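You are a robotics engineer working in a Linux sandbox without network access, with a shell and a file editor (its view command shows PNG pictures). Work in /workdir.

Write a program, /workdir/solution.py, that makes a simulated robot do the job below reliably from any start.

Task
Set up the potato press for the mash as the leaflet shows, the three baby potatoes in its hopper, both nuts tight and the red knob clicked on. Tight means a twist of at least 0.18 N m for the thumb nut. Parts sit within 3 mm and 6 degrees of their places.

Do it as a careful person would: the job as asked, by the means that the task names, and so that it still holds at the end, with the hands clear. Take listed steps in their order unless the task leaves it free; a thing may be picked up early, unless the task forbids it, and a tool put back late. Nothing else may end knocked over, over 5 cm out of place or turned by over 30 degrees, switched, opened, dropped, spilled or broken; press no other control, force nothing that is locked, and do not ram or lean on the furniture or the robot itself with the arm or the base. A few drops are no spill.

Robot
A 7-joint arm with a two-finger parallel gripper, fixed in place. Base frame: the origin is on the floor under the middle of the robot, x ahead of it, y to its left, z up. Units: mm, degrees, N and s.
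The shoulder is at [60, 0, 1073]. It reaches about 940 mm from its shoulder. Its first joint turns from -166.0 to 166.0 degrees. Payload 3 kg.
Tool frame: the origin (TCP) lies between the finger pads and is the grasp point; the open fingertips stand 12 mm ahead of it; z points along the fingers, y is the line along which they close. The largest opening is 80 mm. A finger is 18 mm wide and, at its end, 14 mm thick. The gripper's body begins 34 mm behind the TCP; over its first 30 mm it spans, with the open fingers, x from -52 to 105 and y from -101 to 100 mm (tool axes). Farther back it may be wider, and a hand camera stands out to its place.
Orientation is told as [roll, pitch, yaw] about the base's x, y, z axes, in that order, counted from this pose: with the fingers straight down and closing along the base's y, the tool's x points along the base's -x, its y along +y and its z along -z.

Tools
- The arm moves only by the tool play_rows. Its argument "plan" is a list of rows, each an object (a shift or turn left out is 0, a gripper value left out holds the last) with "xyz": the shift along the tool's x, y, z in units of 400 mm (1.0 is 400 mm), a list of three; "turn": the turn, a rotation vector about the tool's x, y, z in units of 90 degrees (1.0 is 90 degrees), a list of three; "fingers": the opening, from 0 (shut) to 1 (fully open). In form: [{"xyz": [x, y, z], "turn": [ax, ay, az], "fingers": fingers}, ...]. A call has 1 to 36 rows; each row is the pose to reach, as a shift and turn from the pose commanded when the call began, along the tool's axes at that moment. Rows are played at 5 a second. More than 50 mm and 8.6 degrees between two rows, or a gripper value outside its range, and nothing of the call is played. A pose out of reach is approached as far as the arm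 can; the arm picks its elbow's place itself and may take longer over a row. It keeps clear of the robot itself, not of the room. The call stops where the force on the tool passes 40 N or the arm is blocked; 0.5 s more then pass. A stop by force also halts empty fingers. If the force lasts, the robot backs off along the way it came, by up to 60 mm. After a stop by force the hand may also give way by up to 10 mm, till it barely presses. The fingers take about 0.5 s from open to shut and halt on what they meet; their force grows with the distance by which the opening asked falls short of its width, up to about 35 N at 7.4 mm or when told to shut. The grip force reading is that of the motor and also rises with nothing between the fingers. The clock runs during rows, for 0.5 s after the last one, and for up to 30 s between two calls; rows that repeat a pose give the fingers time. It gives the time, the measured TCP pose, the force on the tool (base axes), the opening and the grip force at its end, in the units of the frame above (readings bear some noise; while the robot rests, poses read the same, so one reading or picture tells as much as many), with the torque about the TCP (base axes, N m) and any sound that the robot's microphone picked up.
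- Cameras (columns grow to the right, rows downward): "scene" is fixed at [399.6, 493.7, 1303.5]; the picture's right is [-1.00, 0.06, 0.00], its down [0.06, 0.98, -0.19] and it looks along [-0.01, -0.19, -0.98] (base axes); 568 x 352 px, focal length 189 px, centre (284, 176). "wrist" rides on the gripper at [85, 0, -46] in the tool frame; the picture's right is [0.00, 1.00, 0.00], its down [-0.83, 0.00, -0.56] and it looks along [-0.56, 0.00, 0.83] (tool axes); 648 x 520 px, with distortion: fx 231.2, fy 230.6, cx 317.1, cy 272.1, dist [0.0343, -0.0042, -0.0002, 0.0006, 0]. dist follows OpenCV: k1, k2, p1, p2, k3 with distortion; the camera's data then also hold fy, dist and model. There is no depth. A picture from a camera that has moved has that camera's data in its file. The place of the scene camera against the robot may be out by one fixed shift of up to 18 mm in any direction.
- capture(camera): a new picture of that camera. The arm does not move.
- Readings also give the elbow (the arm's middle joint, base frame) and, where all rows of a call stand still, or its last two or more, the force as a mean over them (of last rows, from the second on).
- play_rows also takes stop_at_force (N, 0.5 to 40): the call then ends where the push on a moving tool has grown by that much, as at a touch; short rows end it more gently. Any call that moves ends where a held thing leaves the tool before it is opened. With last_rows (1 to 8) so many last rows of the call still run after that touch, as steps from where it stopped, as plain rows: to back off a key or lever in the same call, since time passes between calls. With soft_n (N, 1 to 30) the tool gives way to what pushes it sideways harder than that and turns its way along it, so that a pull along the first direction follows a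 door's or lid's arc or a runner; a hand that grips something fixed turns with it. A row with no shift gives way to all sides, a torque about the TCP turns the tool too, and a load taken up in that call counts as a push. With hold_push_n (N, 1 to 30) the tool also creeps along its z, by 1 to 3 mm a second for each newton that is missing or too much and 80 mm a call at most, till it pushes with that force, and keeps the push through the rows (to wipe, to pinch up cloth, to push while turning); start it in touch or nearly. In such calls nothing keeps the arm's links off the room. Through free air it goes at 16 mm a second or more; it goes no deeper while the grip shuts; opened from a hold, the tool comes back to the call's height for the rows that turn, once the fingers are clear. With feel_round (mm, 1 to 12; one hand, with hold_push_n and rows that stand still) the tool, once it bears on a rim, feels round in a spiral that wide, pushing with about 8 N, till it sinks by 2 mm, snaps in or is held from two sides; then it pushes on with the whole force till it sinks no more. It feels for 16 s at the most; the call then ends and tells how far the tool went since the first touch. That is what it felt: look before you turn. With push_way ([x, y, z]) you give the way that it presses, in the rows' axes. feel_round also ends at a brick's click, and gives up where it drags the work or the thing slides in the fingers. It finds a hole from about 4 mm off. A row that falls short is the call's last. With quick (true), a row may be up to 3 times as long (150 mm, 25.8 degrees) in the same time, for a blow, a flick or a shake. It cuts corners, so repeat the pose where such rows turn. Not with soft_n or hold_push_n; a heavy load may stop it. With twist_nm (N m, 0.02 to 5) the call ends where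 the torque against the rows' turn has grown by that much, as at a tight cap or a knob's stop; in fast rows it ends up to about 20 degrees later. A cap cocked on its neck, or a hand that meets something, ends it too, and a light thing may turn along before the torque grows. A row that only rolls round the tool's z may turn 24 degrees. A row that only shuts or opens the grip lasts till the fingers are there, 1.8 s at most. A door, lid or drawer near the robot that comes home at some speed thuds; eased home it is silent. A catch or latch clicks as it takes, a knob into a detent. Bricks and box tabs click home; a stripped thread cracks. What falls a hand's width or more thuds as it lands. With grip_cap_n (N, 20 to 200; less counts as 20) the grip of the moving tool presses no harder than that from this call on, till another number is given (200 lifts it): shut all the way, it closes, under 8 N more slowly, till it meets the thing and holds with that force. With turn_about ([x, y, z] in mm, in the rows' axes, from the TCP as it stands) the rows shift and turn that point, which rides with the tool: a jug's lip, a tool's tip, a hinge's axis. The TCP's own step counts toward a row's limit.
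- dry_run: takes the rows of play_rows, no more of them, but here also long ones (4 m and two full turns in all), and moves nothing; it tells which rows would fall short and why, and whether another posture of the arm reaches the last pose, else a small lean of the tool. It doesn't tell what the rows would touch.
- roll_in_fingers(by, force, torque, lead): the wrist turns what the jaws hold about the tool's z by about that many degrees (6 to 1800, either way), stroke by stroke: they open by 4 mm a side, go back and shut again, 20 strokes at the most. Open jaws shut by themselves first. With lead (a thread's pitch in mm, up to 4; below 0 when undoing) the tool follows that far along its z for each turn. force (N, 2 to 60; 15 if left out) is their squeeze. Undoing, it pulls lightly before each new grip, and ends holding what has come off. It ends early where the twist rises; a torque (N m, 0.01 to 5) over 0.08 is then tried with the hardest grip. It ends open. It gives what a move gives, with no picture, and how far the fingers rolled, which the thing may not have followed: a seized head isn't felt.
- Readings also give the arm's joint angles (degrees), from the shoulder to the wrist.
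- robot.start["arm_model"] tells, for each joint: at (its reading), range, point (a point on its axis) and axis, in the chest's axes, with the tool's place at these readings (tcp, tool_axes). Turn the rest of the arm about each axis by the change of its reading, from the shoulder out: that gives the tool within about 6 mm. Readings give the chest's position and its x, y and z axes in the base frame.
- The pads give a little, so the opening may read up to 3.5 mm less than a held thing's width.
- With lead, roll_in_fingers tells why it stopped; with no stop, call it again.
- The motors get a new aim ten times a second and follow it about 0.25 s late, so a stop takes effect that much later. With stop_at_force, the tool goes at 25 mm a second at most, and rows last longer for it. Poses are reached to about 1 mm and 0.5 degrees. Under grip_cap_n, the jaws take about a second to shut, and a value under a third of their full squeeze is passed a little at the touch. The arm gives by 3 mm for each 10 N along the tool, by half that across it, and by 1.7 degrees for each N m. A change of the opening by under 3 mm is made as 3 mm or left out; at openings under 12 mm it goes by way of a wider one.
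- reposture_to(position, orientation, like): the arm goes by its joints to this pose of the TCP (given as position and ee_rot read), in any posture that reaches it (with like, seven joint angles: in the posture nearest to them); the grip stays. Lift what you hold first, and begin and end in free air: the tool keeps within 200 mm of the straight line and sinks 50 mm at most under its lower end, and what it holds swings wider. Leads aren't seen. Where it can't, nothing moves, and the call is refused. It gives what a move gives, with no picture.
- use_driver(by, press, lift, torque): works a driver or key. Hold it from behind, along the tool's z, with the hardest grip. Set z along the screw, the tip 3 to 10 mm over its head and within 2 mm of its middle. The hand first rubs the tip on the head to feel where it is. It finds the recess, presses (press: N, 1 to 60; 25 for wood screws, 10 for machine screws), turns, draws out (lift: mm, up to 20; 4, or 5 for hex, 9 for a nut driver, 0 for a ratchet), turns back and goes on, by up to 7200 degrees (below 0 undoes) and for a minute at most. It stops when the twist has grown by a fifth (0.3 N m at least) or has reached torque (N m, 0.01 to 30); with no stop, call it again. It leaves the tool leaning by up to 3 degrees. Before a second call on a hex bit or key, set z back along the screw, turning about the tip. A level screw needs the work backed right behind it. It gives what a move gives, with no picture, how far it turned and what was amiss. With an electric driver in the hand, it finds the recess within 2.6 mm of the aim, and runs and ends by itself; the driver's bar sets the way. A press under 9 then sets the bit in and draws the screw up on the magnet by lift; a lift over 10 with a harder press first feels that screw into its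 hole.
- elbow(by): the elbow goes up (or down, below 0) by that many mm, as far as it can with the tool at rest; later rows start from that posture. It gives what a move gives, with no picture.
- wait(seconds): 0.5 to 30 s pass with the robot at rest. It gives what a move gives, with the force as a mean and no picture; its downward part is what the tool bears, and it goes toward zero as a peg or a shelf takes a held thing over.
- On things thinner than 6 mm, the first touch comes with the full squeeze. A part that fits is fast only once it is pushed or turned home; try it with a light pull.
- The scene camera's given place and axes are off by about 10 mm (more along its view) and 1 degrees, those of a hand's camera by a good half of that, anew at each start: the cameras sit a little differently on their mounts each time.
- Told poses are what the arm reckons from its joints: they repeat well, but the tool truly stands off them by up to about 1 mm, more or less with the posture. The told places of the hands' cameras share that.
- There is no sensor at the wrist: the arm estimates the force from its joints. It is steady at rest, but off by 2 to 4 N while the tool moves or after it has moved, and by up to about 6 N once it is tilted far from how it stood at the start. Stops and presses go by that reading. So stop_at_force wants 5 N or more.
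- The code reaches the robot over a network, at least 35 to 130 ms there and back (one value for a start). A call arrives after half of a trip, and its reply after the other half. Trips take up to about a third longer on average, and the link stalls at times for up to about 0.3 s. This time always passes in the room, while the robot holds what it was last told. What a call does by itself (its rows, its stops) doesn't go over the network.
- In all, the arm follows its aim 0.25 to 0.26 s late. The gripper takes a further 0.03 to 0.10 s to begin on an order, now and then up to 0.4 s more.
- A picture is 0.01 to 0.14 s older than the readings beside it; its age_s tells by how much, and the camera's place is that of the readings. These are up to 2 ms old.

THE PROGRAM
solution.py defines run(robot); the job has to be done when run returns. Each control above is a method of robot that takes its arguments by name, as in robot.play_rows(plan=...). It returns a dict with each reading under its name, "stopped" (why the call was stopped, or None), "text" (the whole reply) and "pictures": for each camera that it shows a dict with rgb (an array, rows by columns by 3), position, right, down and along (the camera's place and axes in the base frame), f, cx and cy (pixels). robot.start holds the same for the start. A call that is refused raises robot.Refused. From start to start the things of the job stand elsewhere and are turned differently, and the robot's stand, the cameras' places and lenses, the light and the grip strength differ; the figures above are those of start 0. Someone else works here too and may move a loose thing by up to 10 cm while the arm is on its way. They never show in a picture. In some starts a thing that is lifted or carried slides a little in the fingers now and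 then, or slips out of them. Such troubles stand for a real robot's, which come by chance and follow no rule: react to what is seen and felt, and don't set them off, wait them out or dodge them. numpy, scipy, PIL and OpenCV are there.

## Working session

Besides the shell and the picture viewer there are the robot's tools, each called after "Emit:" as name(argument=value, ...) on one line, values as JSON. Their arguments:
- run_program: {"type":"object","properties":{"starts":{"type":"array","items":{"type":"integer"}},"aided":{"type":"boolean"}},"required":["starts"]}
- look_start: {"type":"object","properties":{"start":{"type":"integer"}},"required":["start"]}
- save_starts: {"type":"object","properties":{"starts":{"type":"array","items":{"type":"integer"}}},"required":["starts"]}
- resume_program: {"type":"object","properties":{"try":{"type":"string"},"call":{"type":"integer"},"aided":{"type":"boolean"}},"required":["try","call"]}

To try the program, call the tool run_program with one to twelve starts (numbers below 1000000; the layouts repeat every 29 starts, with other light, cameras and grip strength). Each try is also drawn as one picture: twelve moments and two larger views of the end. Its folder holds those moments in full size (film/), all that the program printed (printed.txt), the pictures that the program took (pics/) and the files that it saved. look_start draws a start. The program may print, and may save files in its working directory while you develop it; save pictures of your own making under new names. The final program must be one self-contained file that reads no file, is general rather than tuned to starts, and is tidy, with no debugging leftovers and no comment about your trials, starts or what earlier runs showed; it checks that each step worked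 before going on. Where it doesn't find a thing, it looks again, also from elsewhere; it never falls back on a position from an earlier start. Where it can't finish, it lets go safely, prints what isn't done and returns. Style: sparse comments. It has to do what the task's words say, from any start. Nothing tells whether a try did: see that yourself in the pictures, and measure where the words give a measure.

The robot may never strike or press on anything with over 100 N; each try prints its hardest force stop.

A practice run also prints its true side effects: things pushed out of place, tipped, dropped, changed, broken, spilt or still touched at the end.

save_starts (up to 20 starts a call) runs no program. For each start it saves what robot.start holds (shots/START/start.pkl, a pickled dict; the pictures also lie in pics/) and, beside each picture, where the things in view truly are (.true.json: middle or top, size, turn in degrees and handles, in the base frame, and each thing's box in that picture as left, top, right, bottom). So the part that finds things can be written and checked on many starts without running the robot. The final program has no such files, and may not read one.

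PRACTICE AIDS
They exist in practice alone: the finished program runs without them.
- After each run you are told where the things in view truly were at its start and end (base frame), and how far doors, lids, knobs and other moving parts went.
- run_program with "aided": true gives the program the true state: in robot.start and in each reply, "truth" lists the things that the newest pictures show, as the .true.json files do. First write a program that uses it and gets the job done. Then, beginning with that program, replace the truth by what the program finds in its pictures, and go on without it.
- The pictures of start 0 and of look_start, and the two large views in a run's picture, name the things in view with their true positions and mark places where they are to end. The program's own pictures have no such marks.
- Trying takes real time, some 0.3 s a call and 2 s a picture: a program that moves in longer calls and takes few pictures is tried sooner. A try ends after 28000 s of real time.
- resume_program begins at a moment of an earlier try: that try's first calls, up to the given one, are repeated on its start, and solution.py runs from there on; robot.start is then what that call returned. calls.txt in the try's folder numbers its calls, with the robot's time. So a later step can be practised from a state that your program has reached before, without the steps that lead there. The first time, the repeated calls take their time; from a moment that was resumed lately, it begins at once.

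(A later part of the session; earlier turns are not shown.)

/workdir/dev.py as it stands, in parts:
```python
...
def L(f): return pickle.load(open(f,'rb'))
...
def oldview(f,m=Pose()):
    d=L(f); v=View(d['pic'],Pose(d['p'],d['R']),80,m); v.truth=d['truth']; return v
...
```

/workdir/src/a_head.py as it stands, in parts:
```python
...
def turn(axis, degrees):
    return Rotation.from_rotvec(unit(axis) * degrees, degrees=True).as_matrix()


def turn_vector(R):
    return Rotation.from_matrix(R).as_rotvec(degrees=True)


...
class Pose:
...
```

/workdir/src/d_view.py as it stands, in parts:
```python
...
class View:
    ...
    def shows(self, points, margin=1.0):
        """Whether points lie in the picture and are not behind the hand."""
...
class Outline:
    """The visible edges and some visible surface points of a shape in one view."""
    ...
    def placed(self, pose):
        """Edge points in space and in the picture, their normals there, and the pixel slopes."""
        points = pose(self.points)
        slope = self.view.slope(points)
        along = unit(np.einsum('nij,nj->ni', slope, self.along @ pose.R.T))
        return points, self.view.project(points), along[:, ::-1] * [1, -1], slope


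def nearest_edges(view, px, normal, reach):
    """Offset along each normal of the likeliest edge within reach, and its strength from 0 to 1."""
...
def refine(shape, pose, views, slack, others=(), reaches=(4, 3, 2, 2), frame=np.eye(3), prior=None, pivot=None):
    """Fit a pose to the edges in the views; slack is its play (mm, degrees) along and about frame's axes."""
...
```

Emit:
run_program(starts=[58,33,35,40,42,43,50,54,55,57,34,52], aided=true)

```text
start 58: the program ran to its end; ended at 31 s after 23 calls; force stops 0; side effects: none; picture: runs/013_start58/film.png
truly, at the start (base frame, mm): catch bowl middle [366.0, 713.0, 815.0], turned -45.0 degrees; black spacer middle [593.0, 253.0, 820.0], turned -45.0 degrees; black spacer middle [574.0, 219.0, 820.0], turned -150.0 degrees; hopper cradle middle [769.0, 324.0, 797.0], turned -45.0 degrees; steel hopper middle [476.0, 610.0, 829.0], turned -45.0 degrees; ricing disc middle [217.0, 674.0, 804.0], turned 2.0 degrees; boiled baby potato middle [307.0, 527.0, 806.0], turned -47.0 degrees; boiled baby potato middle [392.0, 534.0, 806.0], turned 23.0 degrees; boiled baby potato middle [388.0, 471.0, 806.0], turned 92.0 degrees; plunger middle [833.0, 175.0, 838.0], turned -45.0 degrees; cross bar middle [687.0, 255.0, 798.0], turned -45.0 degrees; guide bush middle [706.0, 439.0, 801.0], turned -69.0 degrees; thumb nut middle [718.0, 127.0, 799.0], turned -45.0 degrees; thumb nut middle [817.0, 45.0, 787.0], turned -96.0 degrees; palm knob middle [902.0, 244.0, 805.0], turned -45.0 degrees
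truly, at the end (base frame, mm): catch bowl middle [366.0, 713.0, 815.0], turned -45.0 degrees; black spacer middle [593.0, 253.0, 820.0], turned -45.0 degrees; black spacer middle [574.0, 219.0, 820.0], turned -150.0 degrees; hopper cradle middle [769.0, 324.0, 797.0], turned -45.0 degrees; steel hopper middle [476.0, 610.0, 829.0], turned -45.0 degrees; ricing disc middle [217.0, 674.0, 804.0], turned 2.0 degrees; boiled baby potato middle [307.0, 527.0, 806.0], turned -47.0 degrees; boiled baby potato middle [392.0, 534.0, 806.0], turned 23.0 degrees; boiled baby potato middle [388.0, 471.0, 806.0], turned 92.0 degrees; plunger middle [833.0, 175.0, 838.0], turned -45.0 degrees; cross bar middle [687.0, 255.0, 798.0], turned -45.0 degrees; guide bush middle [706.0, 439.0, 801.0], turned -69.0 degrees; thumb nut middle [718.0, 127.0, 799.0], turned -45.0 degrees; thumb nut middle [817.0, 45.0, 787.0], turned -96.0 degrees; palm knob middle [902.0, 244.0, 805.0], turned -45.0 degrees; press stand middle [564.0, 423.0, 881.0], turned -45.0 degrees

start 33: the program ran to its end; ended at 30 s after 23 calls; force stops 0; side effects: none; picture: runs/013_start33/film.png
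truly, at the start (base frame, mm): catch bowl middle [763.0, 295.0, 815.0], turned -90.0 degrees; black spacer middle [594.0, -129.0, 820.0], turned 144.0 degrees; black spacer middle [598.0, -245.0, 820.0], turned -90.0 degrees; hopper cradle middle [773.0, -265.0, 797.0], turned -90.0 degrees; steel hopper middle [768.0, 145.0, 829.0], turned -90.0 degrees; ricing disc middle [636.0, 349.0, 804.0], turned -173.0 degrees; boiled baby potato middle [590.0, 205.0, 806.0], turned -92.0 degrees; boiled baby potato middle [655.0, 151.0, 806.0], turned -22.0 degrees; boiled baby potato middle [607.0, 109.0, 806.0], turned 47.0 degrees; plunger middle [718.0, -521.0, 826.0], turned -78.0 degrees; cross bar middle [666.0, -255.0, 798.0], turned -90.0 degrees; guide bush middle [576.0, -182.0, 801.0], turned 138.0 degrees; thumb nut middle [598.0, -368.0, 799.0], turned -90.0 degrees; thumb nut middle [598.0, -428.0, 799.0], turned -90.0 degrees; palm knob middle [600.0, -502.0, 793.0], turned -168.0 degrees; press stand middle [698.0, -50.0, 881.0], turned -90.0 degrees
truly, at the end (base frame, mm): catch bowl middle [763.0, 295.0, 815.0], turned -90.0 degrees; black spacer middle [594.0, -129.0, 820.0], turned 144.0 degrees; black spacer middle [598.0, -245.0, 820.0], turned -90.0 degrees; hopper cradle middle [773.0, -265.0, 797.0], turned -90.0 degrees; steel hopper middle [768.0, 145.0, 829.0], turned -90.0 degrees; ricing disc middle [636.0, 349.0, 804.0], turned -173.0 degrees; boiled baby potato middle [590.0, 205.0, 806.0], turned -92.0 degrees; boiled baby potato middle [655.0, 151.0, 806.0], turned -22.0 degrees; boiled baby potato middle [607.0, 109.0, 806.0], turned 47.0 degrees; plunger middle [718.0, -521.0, 826.0], turned -78.0 degrees; cross bar middle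 [666.0, -255.0, 798.0], turned -90.0 degrees; guide bush middle [576.0, -182.0, 801.0], turned 138.0 degrees; thumb nut middle [598.0, -368.0, 799.0], turned -90.0 degrees; thumb nut middle [598.0, -428.0, 799.0], turned -90.0 degrees; palm knob middle [600.0, -502.0, 793.0], turned -168.0 degrees; press stand middle [698.0, -50.0, 881.0], turned -90.0 degrees

start 35: the program ran to its end; ended at 29 s after 23 calls; force stops 0; side effects: none; picture: runs/013_start35/film.png
truly, at the start (base frame, mm): catch bowl middle [225.0, 713.0, 815.0], turned -45.0 degrees; black spacer middle [400.0, 311.0, 820.0], turned 87.0 degrees; black spacer middle [703.0, 75.0, 808.0], turned -150.0 degrees; hopper cradle middle [628.0, 324.0, 797.0], turned -45.0 degrees; steel hopper middle [334.0, 610.0, 829.0], turned -45.0 degrees; ricing disc middle [71.0, 656.0, 804.0], turned 91.0 degrees; boiled baby potato middle [166.0, 527.0, 806.0], turned -47.0 degrees; boiled baby potato middle [250.0, 534.0, 806.0], turned 23.0 degrees; boiled baby potato middle [246.0, 471.0, 806.0], turned 92.0 degrees; plunger middle [691.0, 176.0, 838.0], turned -45.0 degrees; cross bar middle [545.0, 255.0, 798.0], turned -45.0 degrees; guide bush middle [646.0, 24.0, 790.0], turned -155.0 degrees; thumb nut middle [577.0, 128.0, 799.0], turned -45.0 degrees; thumb nut middle [619.0, 85.0, 799.0], turned -45.0 degrees; palm knob middle [771.0, 121.0, 793.0], turned 130.0 degrees; press stand middle [423.0, 423.0, 881.0], turned -45.0 degrees
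truly, at the end (base frame, mm): catch bowl middle [225.0, 713.0, 815.0], turned -45.0 degrees; black spacer middle [400.0, 311.0, 820.0], turned 87.0 degrees; black spacer middle [703.0, 75.0, 808.0], turned -150.0 degrees; hopper cradle middle [628.0, 324.0, 797.0], turned -45.0 degrees; steel hopper middle [334.0, 610.0, 829.0], turned -45.0 degrees; ricing disc middle [71.0, 656.0, 804.0], turned 91.0 degrees; boiled baby potato middle [166.0, 527.0, 806.0], turned -47.0 degrees; boiled baby potato middle [250.0, 534.0, 806.0], turned 23.0 degrees; boiled baby potato middle [246.0, 471.0, 806.0], turned 92.0 degrees; plunger middle [691.0, 176.0, 838.0], turned -45.0 degrees; cross bar middle [545.0, 255.0, 798.0], turned -45.0 degrees; guide bush middle [646.0, 24.0, 790.0], turned -155.0 degrees; thumb nut middle [577.0, 128.0, 799.0], turned -45.0 degrees; thumb nut middle [619.0, 85.0, 799.0], turned -45.0 degrees; palm knob middle [771.0, 121.0, 793.0], turned 130.0 degrees; press stand middle [423.0, 423.0, 881.0], turned -45.0 degrees

start 40: the program ran to its end; ended at 28 s after 23 calls; force stops 0; side effects: none; picture: runs/013_start40/film.png
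truly, at the start (base frame, mm): catch bowl middle [225.0, 642.0, 815.0], turned -45.0 degrees; black spacer middle [406.0, 173.0, 820.0], turned 104.0 degrees; black spacer middle [402.0, 227.0, 820.0], turned -19.0 degrees; hopper cradle middle [628.0, 253.0, 797.0], turned -45.0 degrees; steel hopper middle [334.0, 540.0, 829.0], turned -45.0 degrees; ricing disc middle [112.0, 550.0, 804.0], turned -45.0 degrees; boiled baby potato middle [166.0, 456.0, 806.0], turned -47.0 degrees; boiled baby potato middle [250.0, 463.0, 806.0], turned 23.0 degrees; boiled baby potato middle [246.0, 400.0, 806.0], turned 92.0 degrees; plunger middle [692.0, 105.0, 838.0], turned -45.0 degrees; cross bar middle [545.0, 185.0, 798.0], turned -45.0 degrees; guide bush middle [766.0, 30.0, 790.0], turned 134.0 degrees; thumb nut middle [639.0, -40.0, 790.0], turned -126.0 degrees; thumb nut middle [707.0, 1.0, 787.0], turned -100.0 degrees; palm knob middle [760.0, 173.0, 805.0], turned -45.0 degrees; press stand middle [423.0, 352.0, 881.0], turned -45.0 degrees
truly, at the end (base frame, mm): catch bowl middle [225.0, 642.0, 815.0], turned -45.0 degrees; black spacer middle [406.0, 173.0, 820.0], turned 104.0 degrees; black spacer middle [402.0, 227.0, 820.0], turned -19.0 degrees; hopper cradle middle [628.0, 253.0, 797.0], turned -45.0 degrees; steel hopper middle [334.0, 540.0, 829.0], turned -45.0 degrees; ricing disc middle [112.0, 550.0, 804.0], turned -45.0 degrees; boiled baby potato middle [166.0, 456.0, 806.0], turned -47.0 degrees; boiled baby potato middle [250.0, 463.0, 806.0], turned 23.0 degrees; boiled baby potato middle [246.0, 400.0, 806.0], turned 92.0 degrees; plunger middle [692.0, 105.0, 838.0], turned -45.0 degrees; cross bar middle [545.0, 185.0, 798.0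], turned -45.0 degrees; guide bush middle [766.0, 30.0, 790.0], turned 134.0 degrees; thumb nut middle [639.0, -40.0, 790.0], turned -126.0 degrees; thumb nut middle [707.0, 1.0, 787.0], turned -100.0 degrees; palm knob middle [760.0, 173.0, 805.0], turned -45.0 degrees; press stand middle [423.0, 352.0, 881.0], turned -45.0 degrees

start 42: the program ran to its end; ended at 29 s after 23 calls; force stops 0; side effects: none; picture: runs/013_start42/film.png
truly, at the start (base frame, mm): catch bowl middle [243.0, 783.0, 813.0], turned -145.0 degrees; black spacer middle [484.0, 233.0, 820.0], turned -122.0 degrees; black spacer middle [456.0, 285.0, 820.0], turned 12.0 degrees; hopper cradle middle [699.0, 324.0, 797.0], turned -45.0 degrees; steel hopper middle [405.0, 610.0, 829.0], turned -45.0 degrees; ricing disc middle [182.0, 621.0, 804.0], turned -45.0 degrees; boiled baby potato middle [237.0, 527.0, 806.0], turned -47.0 degrees; boiled baby potato middle [321.0, 534.0, 806.0], turned 23.0 degrees; boiled baby potato middle [317.0, 471.0, 806.0], turned 92.0 degrees; plunger middle [778.0, 37.0, 826.0], turned 60.0 degrees; cross bar middle [616.0, 255.0, 798.0], turned -45.0 degrees; guide bush middle [603.0, 172.0, 801.0], turned -45.0 degrees; thumb nut middle [843.0, 99.0, 787.0], turned 168.0 degrees; thumb nut middle [690.0, 85.0, 799.0], turned -45.0 degrees; palm knob middle [831.0, 244.0, 805.0], turned -45.0 degrees
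truly, at the end (base frame, mm): catch bowl middle [243.0, 783.0, 813.0], turned -145.0 degrees; black spacer middle [484.0, 233.0, 820.0], turned -122.0 degrees; black spacer middle [456.0, 285.0, 820.0], turned 12.0 degrees; hopper cradle middle [699.0, 324.0, 797.0], turned -45.0 degrees; steel hopper middle [405.0, 610.0, 829.0], turned -45.0 degrees; ricing disc middle [182.0, 621.0, 804.0], turned -45.0 degrees; boiled baby potato middle [237.0, 527.0, 806.0], turned -47.0 degrees; boiled baby potato middle [321.0, 534.0, 806.0], turned 23.0 degrees; boiled baby potato middle [317.0, 471.0, 806.0], turned 92.0 degrees; plunger middle [778.0, 37.0, 826.0], turned 60.0 degrees; cross bar middle [616.0, 255.0, 798.0], turned -45.0 degrees; guide bush middle [603.0, 172.0, 801.0], turned -45.0 degrees; thumb nut middle [843.0, 99.0, 787.0], turned 168.0 degrees; thumb nut middle [690.0, 85.0, 799.0], turned -45.0 degrees; palm knob middle [831.0, 244.0, 805.0], turned -45.0 degrees; press stand middle [494.0, 423.0, 881.0], turned -45.0 degrees

start 43: the program ran to its end; ended at 29 s after 23 calls; force stops 0; side effects: none; picture: runs/013_start43/film.png
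truly, at the start (base frame, mm): catch bowl middle [198.0, 739.0, 815.0], turned -45.0 degrees; black spacer middle [415.0, 272.0, 820.0], turned -9.0 degrees; black spacer middle [568.0, 434.0, 820.0], turned 118.0 degrees; hopper cradle middle [628.0, 324.0, 797.0], turned -45.0 degrees; steel hopper middle [334.0, 610.0, 829.0], turned -45.0 degrees; ricing disc middle [83.0, 648.0, 804.0], turned -175.0 degrees; boiled baby potato middle [166.0, 527.0, 806.0], turned -47.0 degrees; boiled baby potato middle [250.0, 534.0, 806.0], turned 23.0 degrees; boiled baby potato middle [246.0, 471.0, 806.0], turned 92.0 degrees; plunger middle [691.0, 176.0, 838.0], turned -45.0 degrees; cross bar middle [545.0, 255.0, 798.0], turned -45.0 degrees; guide bush middle [756.0, 83.0, 790.0], turned 68.0 degrees; thumb nut middle [638.0, 21.0, 787.0], turned 24.0 degrees; thumb nut middle [701.0, 55.0, 787.0], turned -88.0 degrees; palm knob middle [760.0, 244.0, 805.0], turned -45.0 degrees; press stand middle [423.0, 423.0, 881.0], turned -45.0 degrees
truly, at the end (base frame, mm): catch bowl middle [198.0, 739.0, 815.0], turned -45.0 degrees; black spacer middle [415.0, 272.0, 820.0], turned -9.0 degrees; black spacer middle [568.0, 434.0, 820.0], turned 118.0 degrees; hopper cradle middle [628.0, 324.0, 797.0], turned -45.0 degrees; steel hopper middle [334.0, 610.0, 829.0], turned -45.0 degrees; ricing disc middle [83.0, 648.0, 804.0], turned -175.0 degrees; boiled baby potato middle [166.0, 527.0, 806.0], turned -47.0 degrees; boiled baby potato middle [250.0, 534.0, 806.0], turned 23.0 degrees; boiled baby potato middle [246.0, 471.0, 806.0], turned 92.0 degrees; plunger middle [691.0, 176.0, 838.0], turned -45.0 degrees; cross bar middle [545.0, 255.0, 798.0], turned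 -45.0 degrees; guide bush middle [756.0, 83.0, 790.0], turned 68.0 degrees; thumb nut middle [638.0, 21.0, 787.0], turned 24.0 degrees; thumb nut middle [701.0, 55.0, 787.0], turned -88.0 degrees; palm knob middle [760.0, 244.0, 805.0], turned -45.0 degrees; press stand middle [423.0, 423.0, 881.0], turned -45.0 degrees

start 50: the program ran to its end; ended at 30 s after 23 calls; force stops 0; side effects: none; picture: runs/013_start50/film.png
truly, at the start (base frame, mm): catch bowl middle [328.0, 740.0, 815.0], turned 142.0 degrees; black spacer middle [523.0, 313.0, 820.0], turned -1.0 degrees; black spacer middle [631.0, 246.0, 820.0], turned 157.0 degrees; hopper cradle middle [769.0, 324.0, 797.0], turned -45.0 degrees; steel hopper middle [476.0, 610.0, 829.0], turned -45.0 degrees; ricing disc middle [227.0, 634.0, 804.0], turned 7.0 degrees; boiled baby potato middle [307.0, 527.0, 806.0], turned -47.0 degrees; boiled baby potato middle [392.0, 534.0, 806.0], turned 23.0 degrees; boiled baby potato middle [388.0, 471.0, 806.0], turned 92.0 degrees; plunger middle [828.0, 28.0, 826.0], turned 52.0 degrees; cross bar middle [686.0, 256.0, 798.0], turned -45.0 degrees; guide bush middle [674.0, 172.0, 801.0], turned -45.0 degrees; thumb nut middle [584.0, 225.0, 799.0], turned 107.0 degrees; thumb nut middle [761.0, 85.0, 799.0], turned -45.0 degrees; palm knob middle [938.0, 128.0, 793.0], turned 131.0 degrees; press stand middle [564.0, 423.0, 881.0], turned -45.0 degrees
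truly, at the end (base frame, mm): catch bowl middle [328.0, 740.0, 815.0], turned 142.0 degrees; black spacer middle [523.0, 313.0, 820.0], turned -1.0 degrees; black spacer middle [631.0, 246.0, 820.0], turned 157.0 degrees; hopper cradle middle [769.0, 324.0, 797.0], turned -45.0 degrees; steel hopper middle [476.0, 610.0, 829.0], turned -45.0 degrees; ricing disc middle [227.0, 634.0, 804.0], turned 7.0 degrees; boiled baby potato middle [307.0, 527.0, 806.0], turned -47.0 degrees; boiled baby potato middle [392.0, 534.0, 806.0], turned 23.0 degrees; boiled baby potato middle [388.0, 471.0, 806.0], turned 92.0 degrees; plunger middle [828.0, 28.0, 826.0], turned 52.0 degrees; cross bar middle [686.0, 256.0, 798.0], turned -45.0 degrees; guide bush middle [674.0, 172.0, 801.0], turned -45.0 degrees; thumb nut middle [584.0, 225.0, 799.0], turned 107.0 degrees; thumb nut middle [761.0, 85.0, 799.0], turned -45.0 degrees; palm knob middle [938.0, 128.0, 793.0], turned 131.0 degrees; press stand middle [564.0, 423.0, 881.0], turned -45.0 degrees

start 54: the program ran to its end; ended at 29 s after 23 calls; force stops 0; side effects: none; picture: runs/013_start54/film.png
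truly, at the start (base frame, mm): catch bowl middle [296.0, 713.0, 815.0], turned -45.0 degrees; black spacer middle [853.0, 231.0, 820.0], turned 21.0 degrees; black spacer middle [465.0, 299.0, 820.0], turned -84.0 degrees; hopper cradle middle [699.0, 324.0, 797.0], turned -45.0 degrees; steel hopper middle [405.0, 610.0, 829.0], turned -45.0 degrees; ricing disc middle [166.0, 624.0, 804.0], turned -139.0 degrees; boiled baby potato middle [237.0, 527.0, 806.0], turned -47.0 degrees; boiled baby potato middle [321.0, 534.0, 806.0], turned 23.0 degrees; boiled baby potato middle [317.0, 471.0, 806.0], turned 92.0 degrees; plunger middle [762.0, 175.0, 838.0], turned -45.0 degrees; cross bar middle [616.0, 255.0, 798.0], turned -45.0 degrees; guide bush middle [800.0, 103.0, 790.0], turned -122.0 degrees; thumb nut middle [630.0, 435.0, 799.0], turned -131.0 degrees; thumb nut middle [690.0, 85.0, 799.0], turned -45.0 degrees; palm knob middle [750.0, 57.0, 799.0], turned 31.0 degrees; press stand middle [494.0, 423.0, 881.0], turned -45.0 degrees
truly, at the end (base frame, mm): catch bowl middle [296.0, 713.0, 815.0], turned -45.0 degrees; black spacer middle [853.0, 231.0, 820.0], turned 21.0 degrees; black spacer middle [465.0, 299.0, 820.0], turned -84.0 degrees; hopper cradle middle [699.0, 324.0, 797.0], turned -45.0 degrees; steel hopper middle [405.0, 610.0, 829.0], turned -45.0 degrees; ricing disc middle [166.0, 624.0, 804.0], turned -139.0 degrees; boiled baby potato middle [237.0, 527.0, 806.0], turned -47.0 degrees; boiled baby potato middle [321.0, 534.0, 806.0], turned 23.0 degrees; boiled baby potato middle [317.0, 471.0, 806.0], turned 92.0 degrees; plunger middle [762.0, 175.0, 838.0], turned -45.0 degrees; cross bar middle [616.0, 255.0, 798.0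], turned -45.0 degrees; guide bush middle [800.0, 103.0, 790.0], turned -122.0 degrees; thumb nut middle [630.0, 435.0, 799.0], turned -131.0 degrees; thumb nut middle [690.0, 85.0, 799.0], turned -45.0 degrees; palm knob middle [750.0, 57.0, 799.0], turned 31.0 degrees; press stand middle [494.0, 423.0, 881.0], turned -45.0 degrees

start 55: the program ran to its end; ended at 29 s after 23 calls; force stops 0; side effects: none; picture: runs/013_start55/film.png
truly, at the start (base frame, mm): catch bowl middle [761.0, 292.0, 815.0], turned -70.0 degrees; black spacer middle [607.0, -156.0, 820.0], turned -83.0 degrees; black spacer middle [598.0, -295.0, 820.0], turned -90.0 degrees; hopper cradle middle [773.0, -315.0, 797.0], turned -90.0 degrees; steel hopper middle [768.0, 95.0, 829.0], turned -90.0 degrees; ricing disc middle [611.0, 331.0, 802.0], turned -5.0 degrees; boiled baby potato middle [590.0, 155.0, 806.0], turned -92.0 degrees; boiled baby potato middle [655.0, 101.0, 806.0], turned -22.0 degrees; boiled baby potato middle [607.0, 59.0, 806.0], turned 47.0 degrees; plunger middle [728.0, -572.0, 826.0], turned 46.0 degrees; cross bar middle [666.0, -305.0, 798.0], turned -90.0 degrees; guide bush middle [598.0, -355.0, 801.0], turned -90.0 degrees; thumb nut middle [634.0, -544.0, 787.0], turned -88.0 degrees; thumb nut middle [556.0, -208.0, 799.0], turned -118.0 degrees; palm knob middle [810.0, -465.0, 805.0], turned -90.0 degrees; press stand middle [698.0, -100.0, 881.0], turned -90.0 degrees
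truly, at the end (base frame, mm): catch bowl middle [761.0, 292.0, 815.0], turned -70.0 degrees; black spacer middle [607.0, -156.0, 820.0], turned -83.0 degrees; black spacer middle [598.0, -295.0, 820.0], turned -90.0 degrees; hopper cradle middle [773.0, -315.0, 797.0], turned -90.0 degrees; steel hopper middle [768.0, 95.0, 829.0], turned -90.0 degrees; ricing disc middle [611.0, 331.0, 802.0], turned -5.0 degrees; boiled baby potato middle [590.0, 155.0, 806.0], turned -92.0 degrees; boiled baby potato middle [655.0, 101.0, 806.0], turned -22.0 degrees; boiled baby potato middle [607.0, 59.0, 806.0], turned 47.0 degrees; plunger middle [728.0, -572.0, 826.0], turned 46.0 degrees; cross bar middle [666.0, -305.0, 798.0], turned -90.0 degrees; guide bush middle [598.0, -355.0, 801.0], turned -90.0 degrees; thumb nut middle [634.0, -544.0, 787.0], turned -88.0 degrees; thumb nut middle [556.0, -208.0, 799.0], turned -118.0 degrees; palm knob middle [810.0, -465.0, 805.0], turned -90.0 degrees; press stand middle [698.0, -100.0, 881.0], turned -90.0 degrees

start 57: the program ran to its end; ended at 29 s after 23 calls; force stops 0; side effects: none; picture: runs/013_start57/film.png
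truly, at the start (base frame, mm): catch bowl middle [301.0, 801.0, 815.0], turned -167.0 degrees; black spacer middle [504.0, 286.0, 820.0], turned -74.0 degrees; black spacer middle [674.0, 467.0, 820.0], turned -105.0 degrees; hopper cradle middle [734.0, 359.0, 797.0], turned -45.0 degrees; steel hopper middle [441.0, 646.0, 829.0], turned -45.0 degrees; ricing disc middle [218.0, 656.0, 804.0], turned -45.0 degrees; boiled baby potato middle [272.0, 562.0, 806.0], turned -47.0 degrees; boiled baby potato middle [356.0, 569.0, 806.0], turned 23.0 degrees; boiled baby potato middle [352.0, 506.0, 806.0], turned 92.0 degrees; plunger middle [798.0, 211.0, 838.0], turned -45.0 degrees; cross bar middle [651.0, 291.0, 798.0], turned -45.0 degrees; guide bush middle [639.0, 207.0, 801.0], turned -45.0 degrees; thumb nut middle [761.0, 75.0, 787.0], turned 4.0 degrees; palm knob middle [866.0, 279.0, 805.0], turned -45.0 degrees; press stand middle [529.0, 458.0, 881.0], turned -45.0 degrees; long pastry board middle [529.0, 458.0, 786.0], turned -45.0 degrees
truly, at the end (base frame, mm): catch bowl middle [301.0, 801.0, 815.0], turned -167.0 degrees; black spacer middle [504.0, 286.0, 820.0], turned -74.0 degrees; black spacer middle [674.0, 467.0, 820.0], turned -105.0 degrees; hopper cradle middle [734.0, 359.0, 797.0], turned -45.0 degrees; steel hopper middle [441.0, 646.0, 829.0], turned -45.0 degrees; ricing disc middle [218.0, 656.0, 804.0], turned -45.0 degrees; boiled baby potato middle [272.0, 562.0, 806.0], turned -47.0 degrees; boiled baby potato middle [356.0, 569.0, 806.0], turned 23.0 degrees; boiled baby potato middle [352.0, 506.0, 806.0], turned 92.0 degrees; plunger middle [798.0, 211.0, 838.0], turned -45.0 degrees; cross bar middle [651.0, 291.0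, 798.0], turned -45.0 degrees; guide bush middle [639.0, 207.0, 801.0], turned -45.0 degrees; thumb nut middle [761.0, 75.0, 787.0], turned 4.0 degrees; thumb nut middle [829.0, 98.0, 787.0], turned -180.0 degrees; palm knob middle [866.0, 279.0, 805.0], turned -45.0 degrees; press stand middle [529.0, 458.0, 881.0], turned -45.0 degrees

start 34: the program ran to its end; ended at 28 s after 23 calls; force stops 0; side effects: none; picture: runs/013_start34/film.png
truly, at the start (base frame, mm): catch bowl middle [144.0, 827.0, 815.0], turned 36.0 degrees; black spacer middle [309.0, 367.0, 820.0], turned 66.0 degrees; black spacer middle [346.0, 334.0, 820.0], turned 4.0 degrees; hopper cradle middle [557.0, 395.0, 797.0], turned -45.0 degrees; steel hopper middle [264.0, 681.0, 829.0], turned -45.0 degrees; ricing disc middle [16.0, 693.0, 804.0], turned 35.0 degrees; boiled baby potato middle [95.0, 598.0, 806.0], turned -47.0 degrees; boiled baby potato middle [180.0, 605.0, 806.0], turned 23.0 degrees; boiled baby potato middle [176.0, 542.0, 806.0], turned 92.0 degrees; plunger middle [621.0, 246.0, 838.0], turned -45.0 degrees; cross bar middle [474.0, 326.0, 798.0], turned -45.0 degrees; guide bush middle [462.0, 243.0, 801.0], turned -45.0 degrees; thumb nut middle [555.0, 86.0, 790.0], turned -152.0 degrees; thumb nut middle [673.0, 141.0, 787.0], turned -163.0 degrees; palm knob middle [689.0, 315.0, 805.0], turned -45.0 degrees; press stand middle [352.0, 494.0, 881.0], turned -45.0 degrees
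truly, at the end (base frame, mm): catch bowl middle [144.0, 827.0, 815.0], turned 36.0 degrees; black spacer middle [309.0, 367.0, 820.0], turned 66.0 degrees; black spacer middle [346.0, 334.0, 820.0], turned 4.0 degrees; hopper cradle middle [557.0, 395.0, 797.0], turned -45.0 degrees; steel hopper middle [264.0, 681.0, 829.0], turned -45.0 degrees; ricing disc middle [16.0, 693.0, 804.0], turned 35.0 degrees; boiled baby potato middle [95.0, 598.0, 806.0], turned -47.0 degrees; boiled baby potato middle [180.0, 605.0, 806.0], turned 23.0 degrees; boiled baby potato middle [176.0, 542.0, 806.0], turned 92.0 degrees; plunger middle [621.0, 246.0, 838.0], turned -45.0 degrees; cross bar middle [474.0, 326.0, 798.0], turned -45.0 degrees; guide bush middle [462.0, 243.0, 801.0], turned -45.0 degrees; thumb nut middle [555.0, 86.0, 790.0], turned -152.0 degrees; thumb nut middle [673.0, 141.0, 787.0], turned -163.0 degrees; palm knob middle [689.0, 315.0, 805.0], turned -45.0 degrees; press stand middle [352.0, 494.0, 881.0], turned -45.0 degrees

start 52: the program ran to its end; ended at 30 s after 23 calls; force stops 0; side effects: none; picture: runs/013_start52/film.png
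truly, at the start (base frame, mm): catch bowl middle [184.0, 802.0, 812.0], turned 32.0 degrees; black spacer middle [419.0, 282.0, 820.0], turned 137.0 degrees; black spacer middle [480.0, 248.0, 820.0], turned 168.0 degrees; hopper cradle middle [628.0, 324.0, 797.0], turned -45.0 degrees; steel hopper middle [334.0, 610.0, 829.0], turned -45.0 degrees; ricing disc middle [64.0, 650.0, 804.0], turned -70.0 degrees; boiled baby potato middle [166.0, 527.0, 806.0], turned -47.0 degrees; boiled baby potato middle [250.0, 534.0, 806.0], turned 23.0 degrees; boiled baby potato middle [246.0, 471.0, 806.0], turned 92.0 degrees; plunger middle [692.0, 175.0, 838.0], turned -45.0 degrees; cross bar middle [545.0, 255.0, 798.0], turned -45.0 degrees; guide bush middle [448.0, 214.0, 801.0], turned -47.0 degrees; thumb nut middle [577.0, 127.0, 799.0], turned -45.0 degrees; thumb nut middle [702.0, 47.0, 787.0], turned 60.0 degrees; palm knob middle [800.0, 133.0, 793.0], turned -61.0 degrees; press stand middle [423.0, 423.0, 881.0], turned -45.0 degrees
truly, at the end (base frame, mm): catch bowl middle [184.0, 802.0, 812.0], turned 32.0 degrees; black spacer middle [419.0, 282.0, 820.0], turned 137.0 degrees; black spacer middle [480.0, 248.0, 820.0], turned 168.0 degrees; hopper cradle middle [628.0, 324.0, 797.0], turned -45.0 degrees; steel hopper middle [334.0, 610.0, 829.0], turned -45.0 degrees; ricing disc middle [64.0, 650.0, 804.0], turned -70.0 degrees; boiled baby potato middle [166.0, 527.0, 806.0], turned -47.0 degrees; boiled baby potato middle [250.0, 534.0, 806.0], turned 23.0 degrees; boiled baby potato middle [246.0, 471.0, 806.0], turned 92.0 degrees; plunger middle [692.0, 175.0, 838.0], turned -45.0 degrees; cross bar middle [545.0, 255.0, 798.0], turned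 -45.0 degrees; guide bush middle [448.0, 214.0, 801.0], turned -47.0 degrees; thumb nut middle [577.0, 127.0, 799.0], turned -45.0 degrees; thumb nut middle [702.0, 47.0, 787.0], turned 60.0 degrees; palm knob middle [800.0, 133.0, 793.0], turned -61.0 degrees; press stand middle [423.0, 423.0, 881.0], turned -45.0 degrees
```

```bash
cd /workdir; cat > src/e_calib.py <<'E'
def calibrate(views):
    """The hand camera's true pose against its told one, from features matched between views."""
    sift = cv2.SIFT_create(2000, contrastThreshold=0.015, enable_precise_upscale=True)
    found = []
    for view in views:
        grey = cv2.createCLAHE(2.0, (6, 6)).apply(cv2.cvtColor(view.rgb, cv2.COLOR_RGB2GRAY))
        keys, looks = sift.detectAndCompute(grey, None)
        rays = view.rays([k.pt for k in keys])
        free = view.shows(view.camera.t + 300 * rays, margin=8)
        found.append((rays[free] @ view.camera.R, np.sqrt(looks / looks.sum(1, keepdims=True))[free]))
    pairs = []
    for (i, (rays_i, looks_i)), (j, (rays_j, looks_j)) in itertools.combinations(enumerate(found), 2):
        gap = np.sqrt(np.maximum(2 - 2 * looks_i @ looks_j.T, 0))
        rows, (best, second) = np.arange(len(gap)), np.argpartition(gap, 1, axis=1)[:, :2].T
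        sure = (gap[rows, best] < 0.8 * gap[rows, second]) & (gap.argmin(0)[best] == rows)
        pairs.append(np.c_[np.tile([i, j], (sure.sum(), 1)), rays_i[sure], rays_j[best[sure]]])
    pairs = np.vstack(pairs)
    i, j = pairs[:, :2].astype(int).T

    def mount(x):
        return Pose(x[:3], turn(x[3:], np.linalg.norm(x[3:])))

    def misses(x):
        cameras = [view.told @ mount(x) for view in views]
        t, R = np.array([c.t for c in cameras]), np.array([c.R for c in cameras])
        a, b = np.einsum('nij,nj->ni', R[i], pairs[:, 2:5]), np.einsum('nij,nj->ni', R[j], pairs[:, 5:])
        across_a, across_b = np.cross(t[j] - t[i], a), np.cross(t[j] - t[i], b)
        return views[0].K[0, 0] * (across_a * b).sum(1) / np.sqrt((across_a ** 2 + across_b ** 2).sum(1) + 1e-9)

    x = np.zeros(6)
    for scale in (4, 2, 1, 0.4):
        x = least_squares(lambda x: np.r_[misses(x), x / [30, 30, 30, 3, 3, 3]], x, loss='cauchy', f_scale=scale,
                          x_scale=[5, 5, 5, 1, 1, 1]).x
    return mount(x), int((abs(misses(x)) < 0.7).sum())


E
cat >> dev.py <<'E'
NAMES={'catch bowl':'bowl','black spacer':'spacer','hopper cradle':'cradle','steel hopper':'hopper','ricing disc':'disc','boiled baby potato':'potato','plunger':'plunger','cross bar':'bar','guide bush':'bush','thumb nut':'nut','palm knob':'knob','press stand':'stand'}
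SV='s0 s1 s2 s3 s4 c0 c1 c2 c3 c4 c5'.split()
DIRS=sorted(glob.glob('/workdir/runs/010_*')+glob.glob('/workdir/runs/013_*'))
def survey(d):
    c=L(d+'/cache.pkl'); m=Pose(*c['m']); return [oldview(f'{d}/{n}.pkl',m) for n in SV],[(k,Pose(t,R)) for k,t,R in c['truth']]
E
cat > m4.py <<'E'
from dev import *
def cost(sh,p,vs):
    a=b=1e-6
    for v in vs:
        o=Outline(sh,p,v)
        if len(o.points)<5: continue
        _,px,n,_=o.placed(p); off,st=nearest_edges(v,px,n,2); w=o.weight
        a+=(w*st/(1+(off/.7)**2)).sum(); b+=w.sum()
    return a/b
for d in DIRS:
    vs=[oldview(f'{d}/{n}.pkl') for n in SV]; t0=time.time(); m,n=calibrate(vs); dt=time.time()-t0
    for v in vs: v.camera=v.told@m
    T={}
    for v in vs:
        for t in v.truth:
            if t['name'] in NAMES: T[(NAMES[t['name']],tuple(np.round(np.array(t['centre'])/15)))]=t
    out=[];err=[]
    for (k,_),t in T.items():
        sh=SHAPES[k]; c=np.array(t['centre']); R=turn(Z,t['yaw'])
        Rs=[R] if not t['tilt'] or k=='potato' else [turn(turn(Z,a)@X,t['tilt']) for a in range(0,360,30)]
        best=max((refine(sh,Pose(c-r@sh.middle,r),vs[:5] if len(Rs)>1 else vs,[3,3,3,3,3,3]) for r in Rs),key=lambda p:cost(sh,p,vs[:5]))
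        if any(kk==k and np.linalg.norm(tt-best.t)<10 for kk,tt,_ in out): continue
        out.append((k,best.t,best.R))
        if k!='potato': err.append(best(sh.middle)-c)
    err=np.array(err)
    print(d[-7:],n,'%.1fs'%dt,m.t,turn_vector(m.R),len(out),'mean',err.mean(0),'sd',err.std(0))
    pickle.dump({'m':(m.t,m.R),'truth':out},open(d+'/cache.pkl','wb'))
E
time python3 m4.py
```

```text
start15 1567 1.9s [ 7.29  5.75 -6.09] [ 0.19 -0.2   0.16] 16 mean [-0.69  0.17 -0.23] sd [0.42 0.24 0.56]
_start2 1243 1.5s [-2.36  2.31 14.88] [ 0.39  1.16 -0.09] 16 mean [-0.84 -0.09  0.3 ] sd [0.14 0.13 0.66]
_start3 1333 1.5s [ 3.46  3.26 -1.84] [-0.38  0.31 -0.3 ] 16 mean [-0.01  0.83 -0.41] sd [0.27 0.34 0.29]
start33 1451 1.5s [ 5.65  2.02 10.35] [-0.25  0.23 -0.17] 16 mean [ 0.44 -0.15  0.79] sd [0.26 0.22 0.49]
start34 1104 1.5s [-0.88 -2.92 -5.66] [ 0.12  0.57 -0.07] 16 mean [0.79 0.56 0.59] sd [0.36 0.45 0.57]
start35 1289 1.5s [-2.23 -2.25  7.42] [0.18 0.01 0.44] 16 mean [-0.64  0.02 -0.17] sd [0.4  0.37 0.52]
start40 1357 1.5s [ -5.2    1.91 -10.48] [ 0.13 -0.31 -0.02] 16 mean [-0.24  0.35  0.73] sd [0.4  0.32 0.49]
start42 1202 1.6s [ 2.52 -3.32 -2.36] [-0.63  0.44  0.24] 16 mean [-0.18  0.4  -0.29] sd [0.3  0.26 0.44]
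start43 1240 1.5s [ 2.66 -1.12  9.48] [0.09 0.34 0.4 ] 16 mean [-0.14 -1.06 -0.61] sd [0.54 0.81 0.7 ]
start50 1266 1.6s [ 7.76  3.61 15.64] [0.44 0.47 0.02] 16 mean [ 1.09 -0.42 -0.84] sd [0.37 0.39 0.84]
start52 1201 1.7s [1.23 1.7  6.79] [0.64 0.49 0.53] 16 mean [-0.78 -0.01 -0.24] sd [0.63 0.41 0.76]
start54 1078 2.0s [2.8  1.15 2.87] [-0.22  0.07  0.06] 16 mean [-0.14 -1.2  -0.05] sd [0.77 0.5  0.65]
start55 1526 2.3s [2.23 2.34 1.24] [-0.1  -0.37  0.54] 16 mean [ 0.13  0.86 -0.59] sd [0.24 0.21 0.67]
start57 1338 1.6s [ 0.04 -4.99 11.4 ] [-0.71 -0.05 -0.44] 16 mean [0.24 0.21 0.21] sd [0.35 0.35 0.64]
start58 1308 1.8s [-2.64 -1.66 -2.56] [-0.31 -0.12 -0.12] 16 mean [0.12 0.46 0.23] sd [0.51 0.56 0.46]
real	0m57.737s
user	1m18.150s
sys	0m0.923s
```

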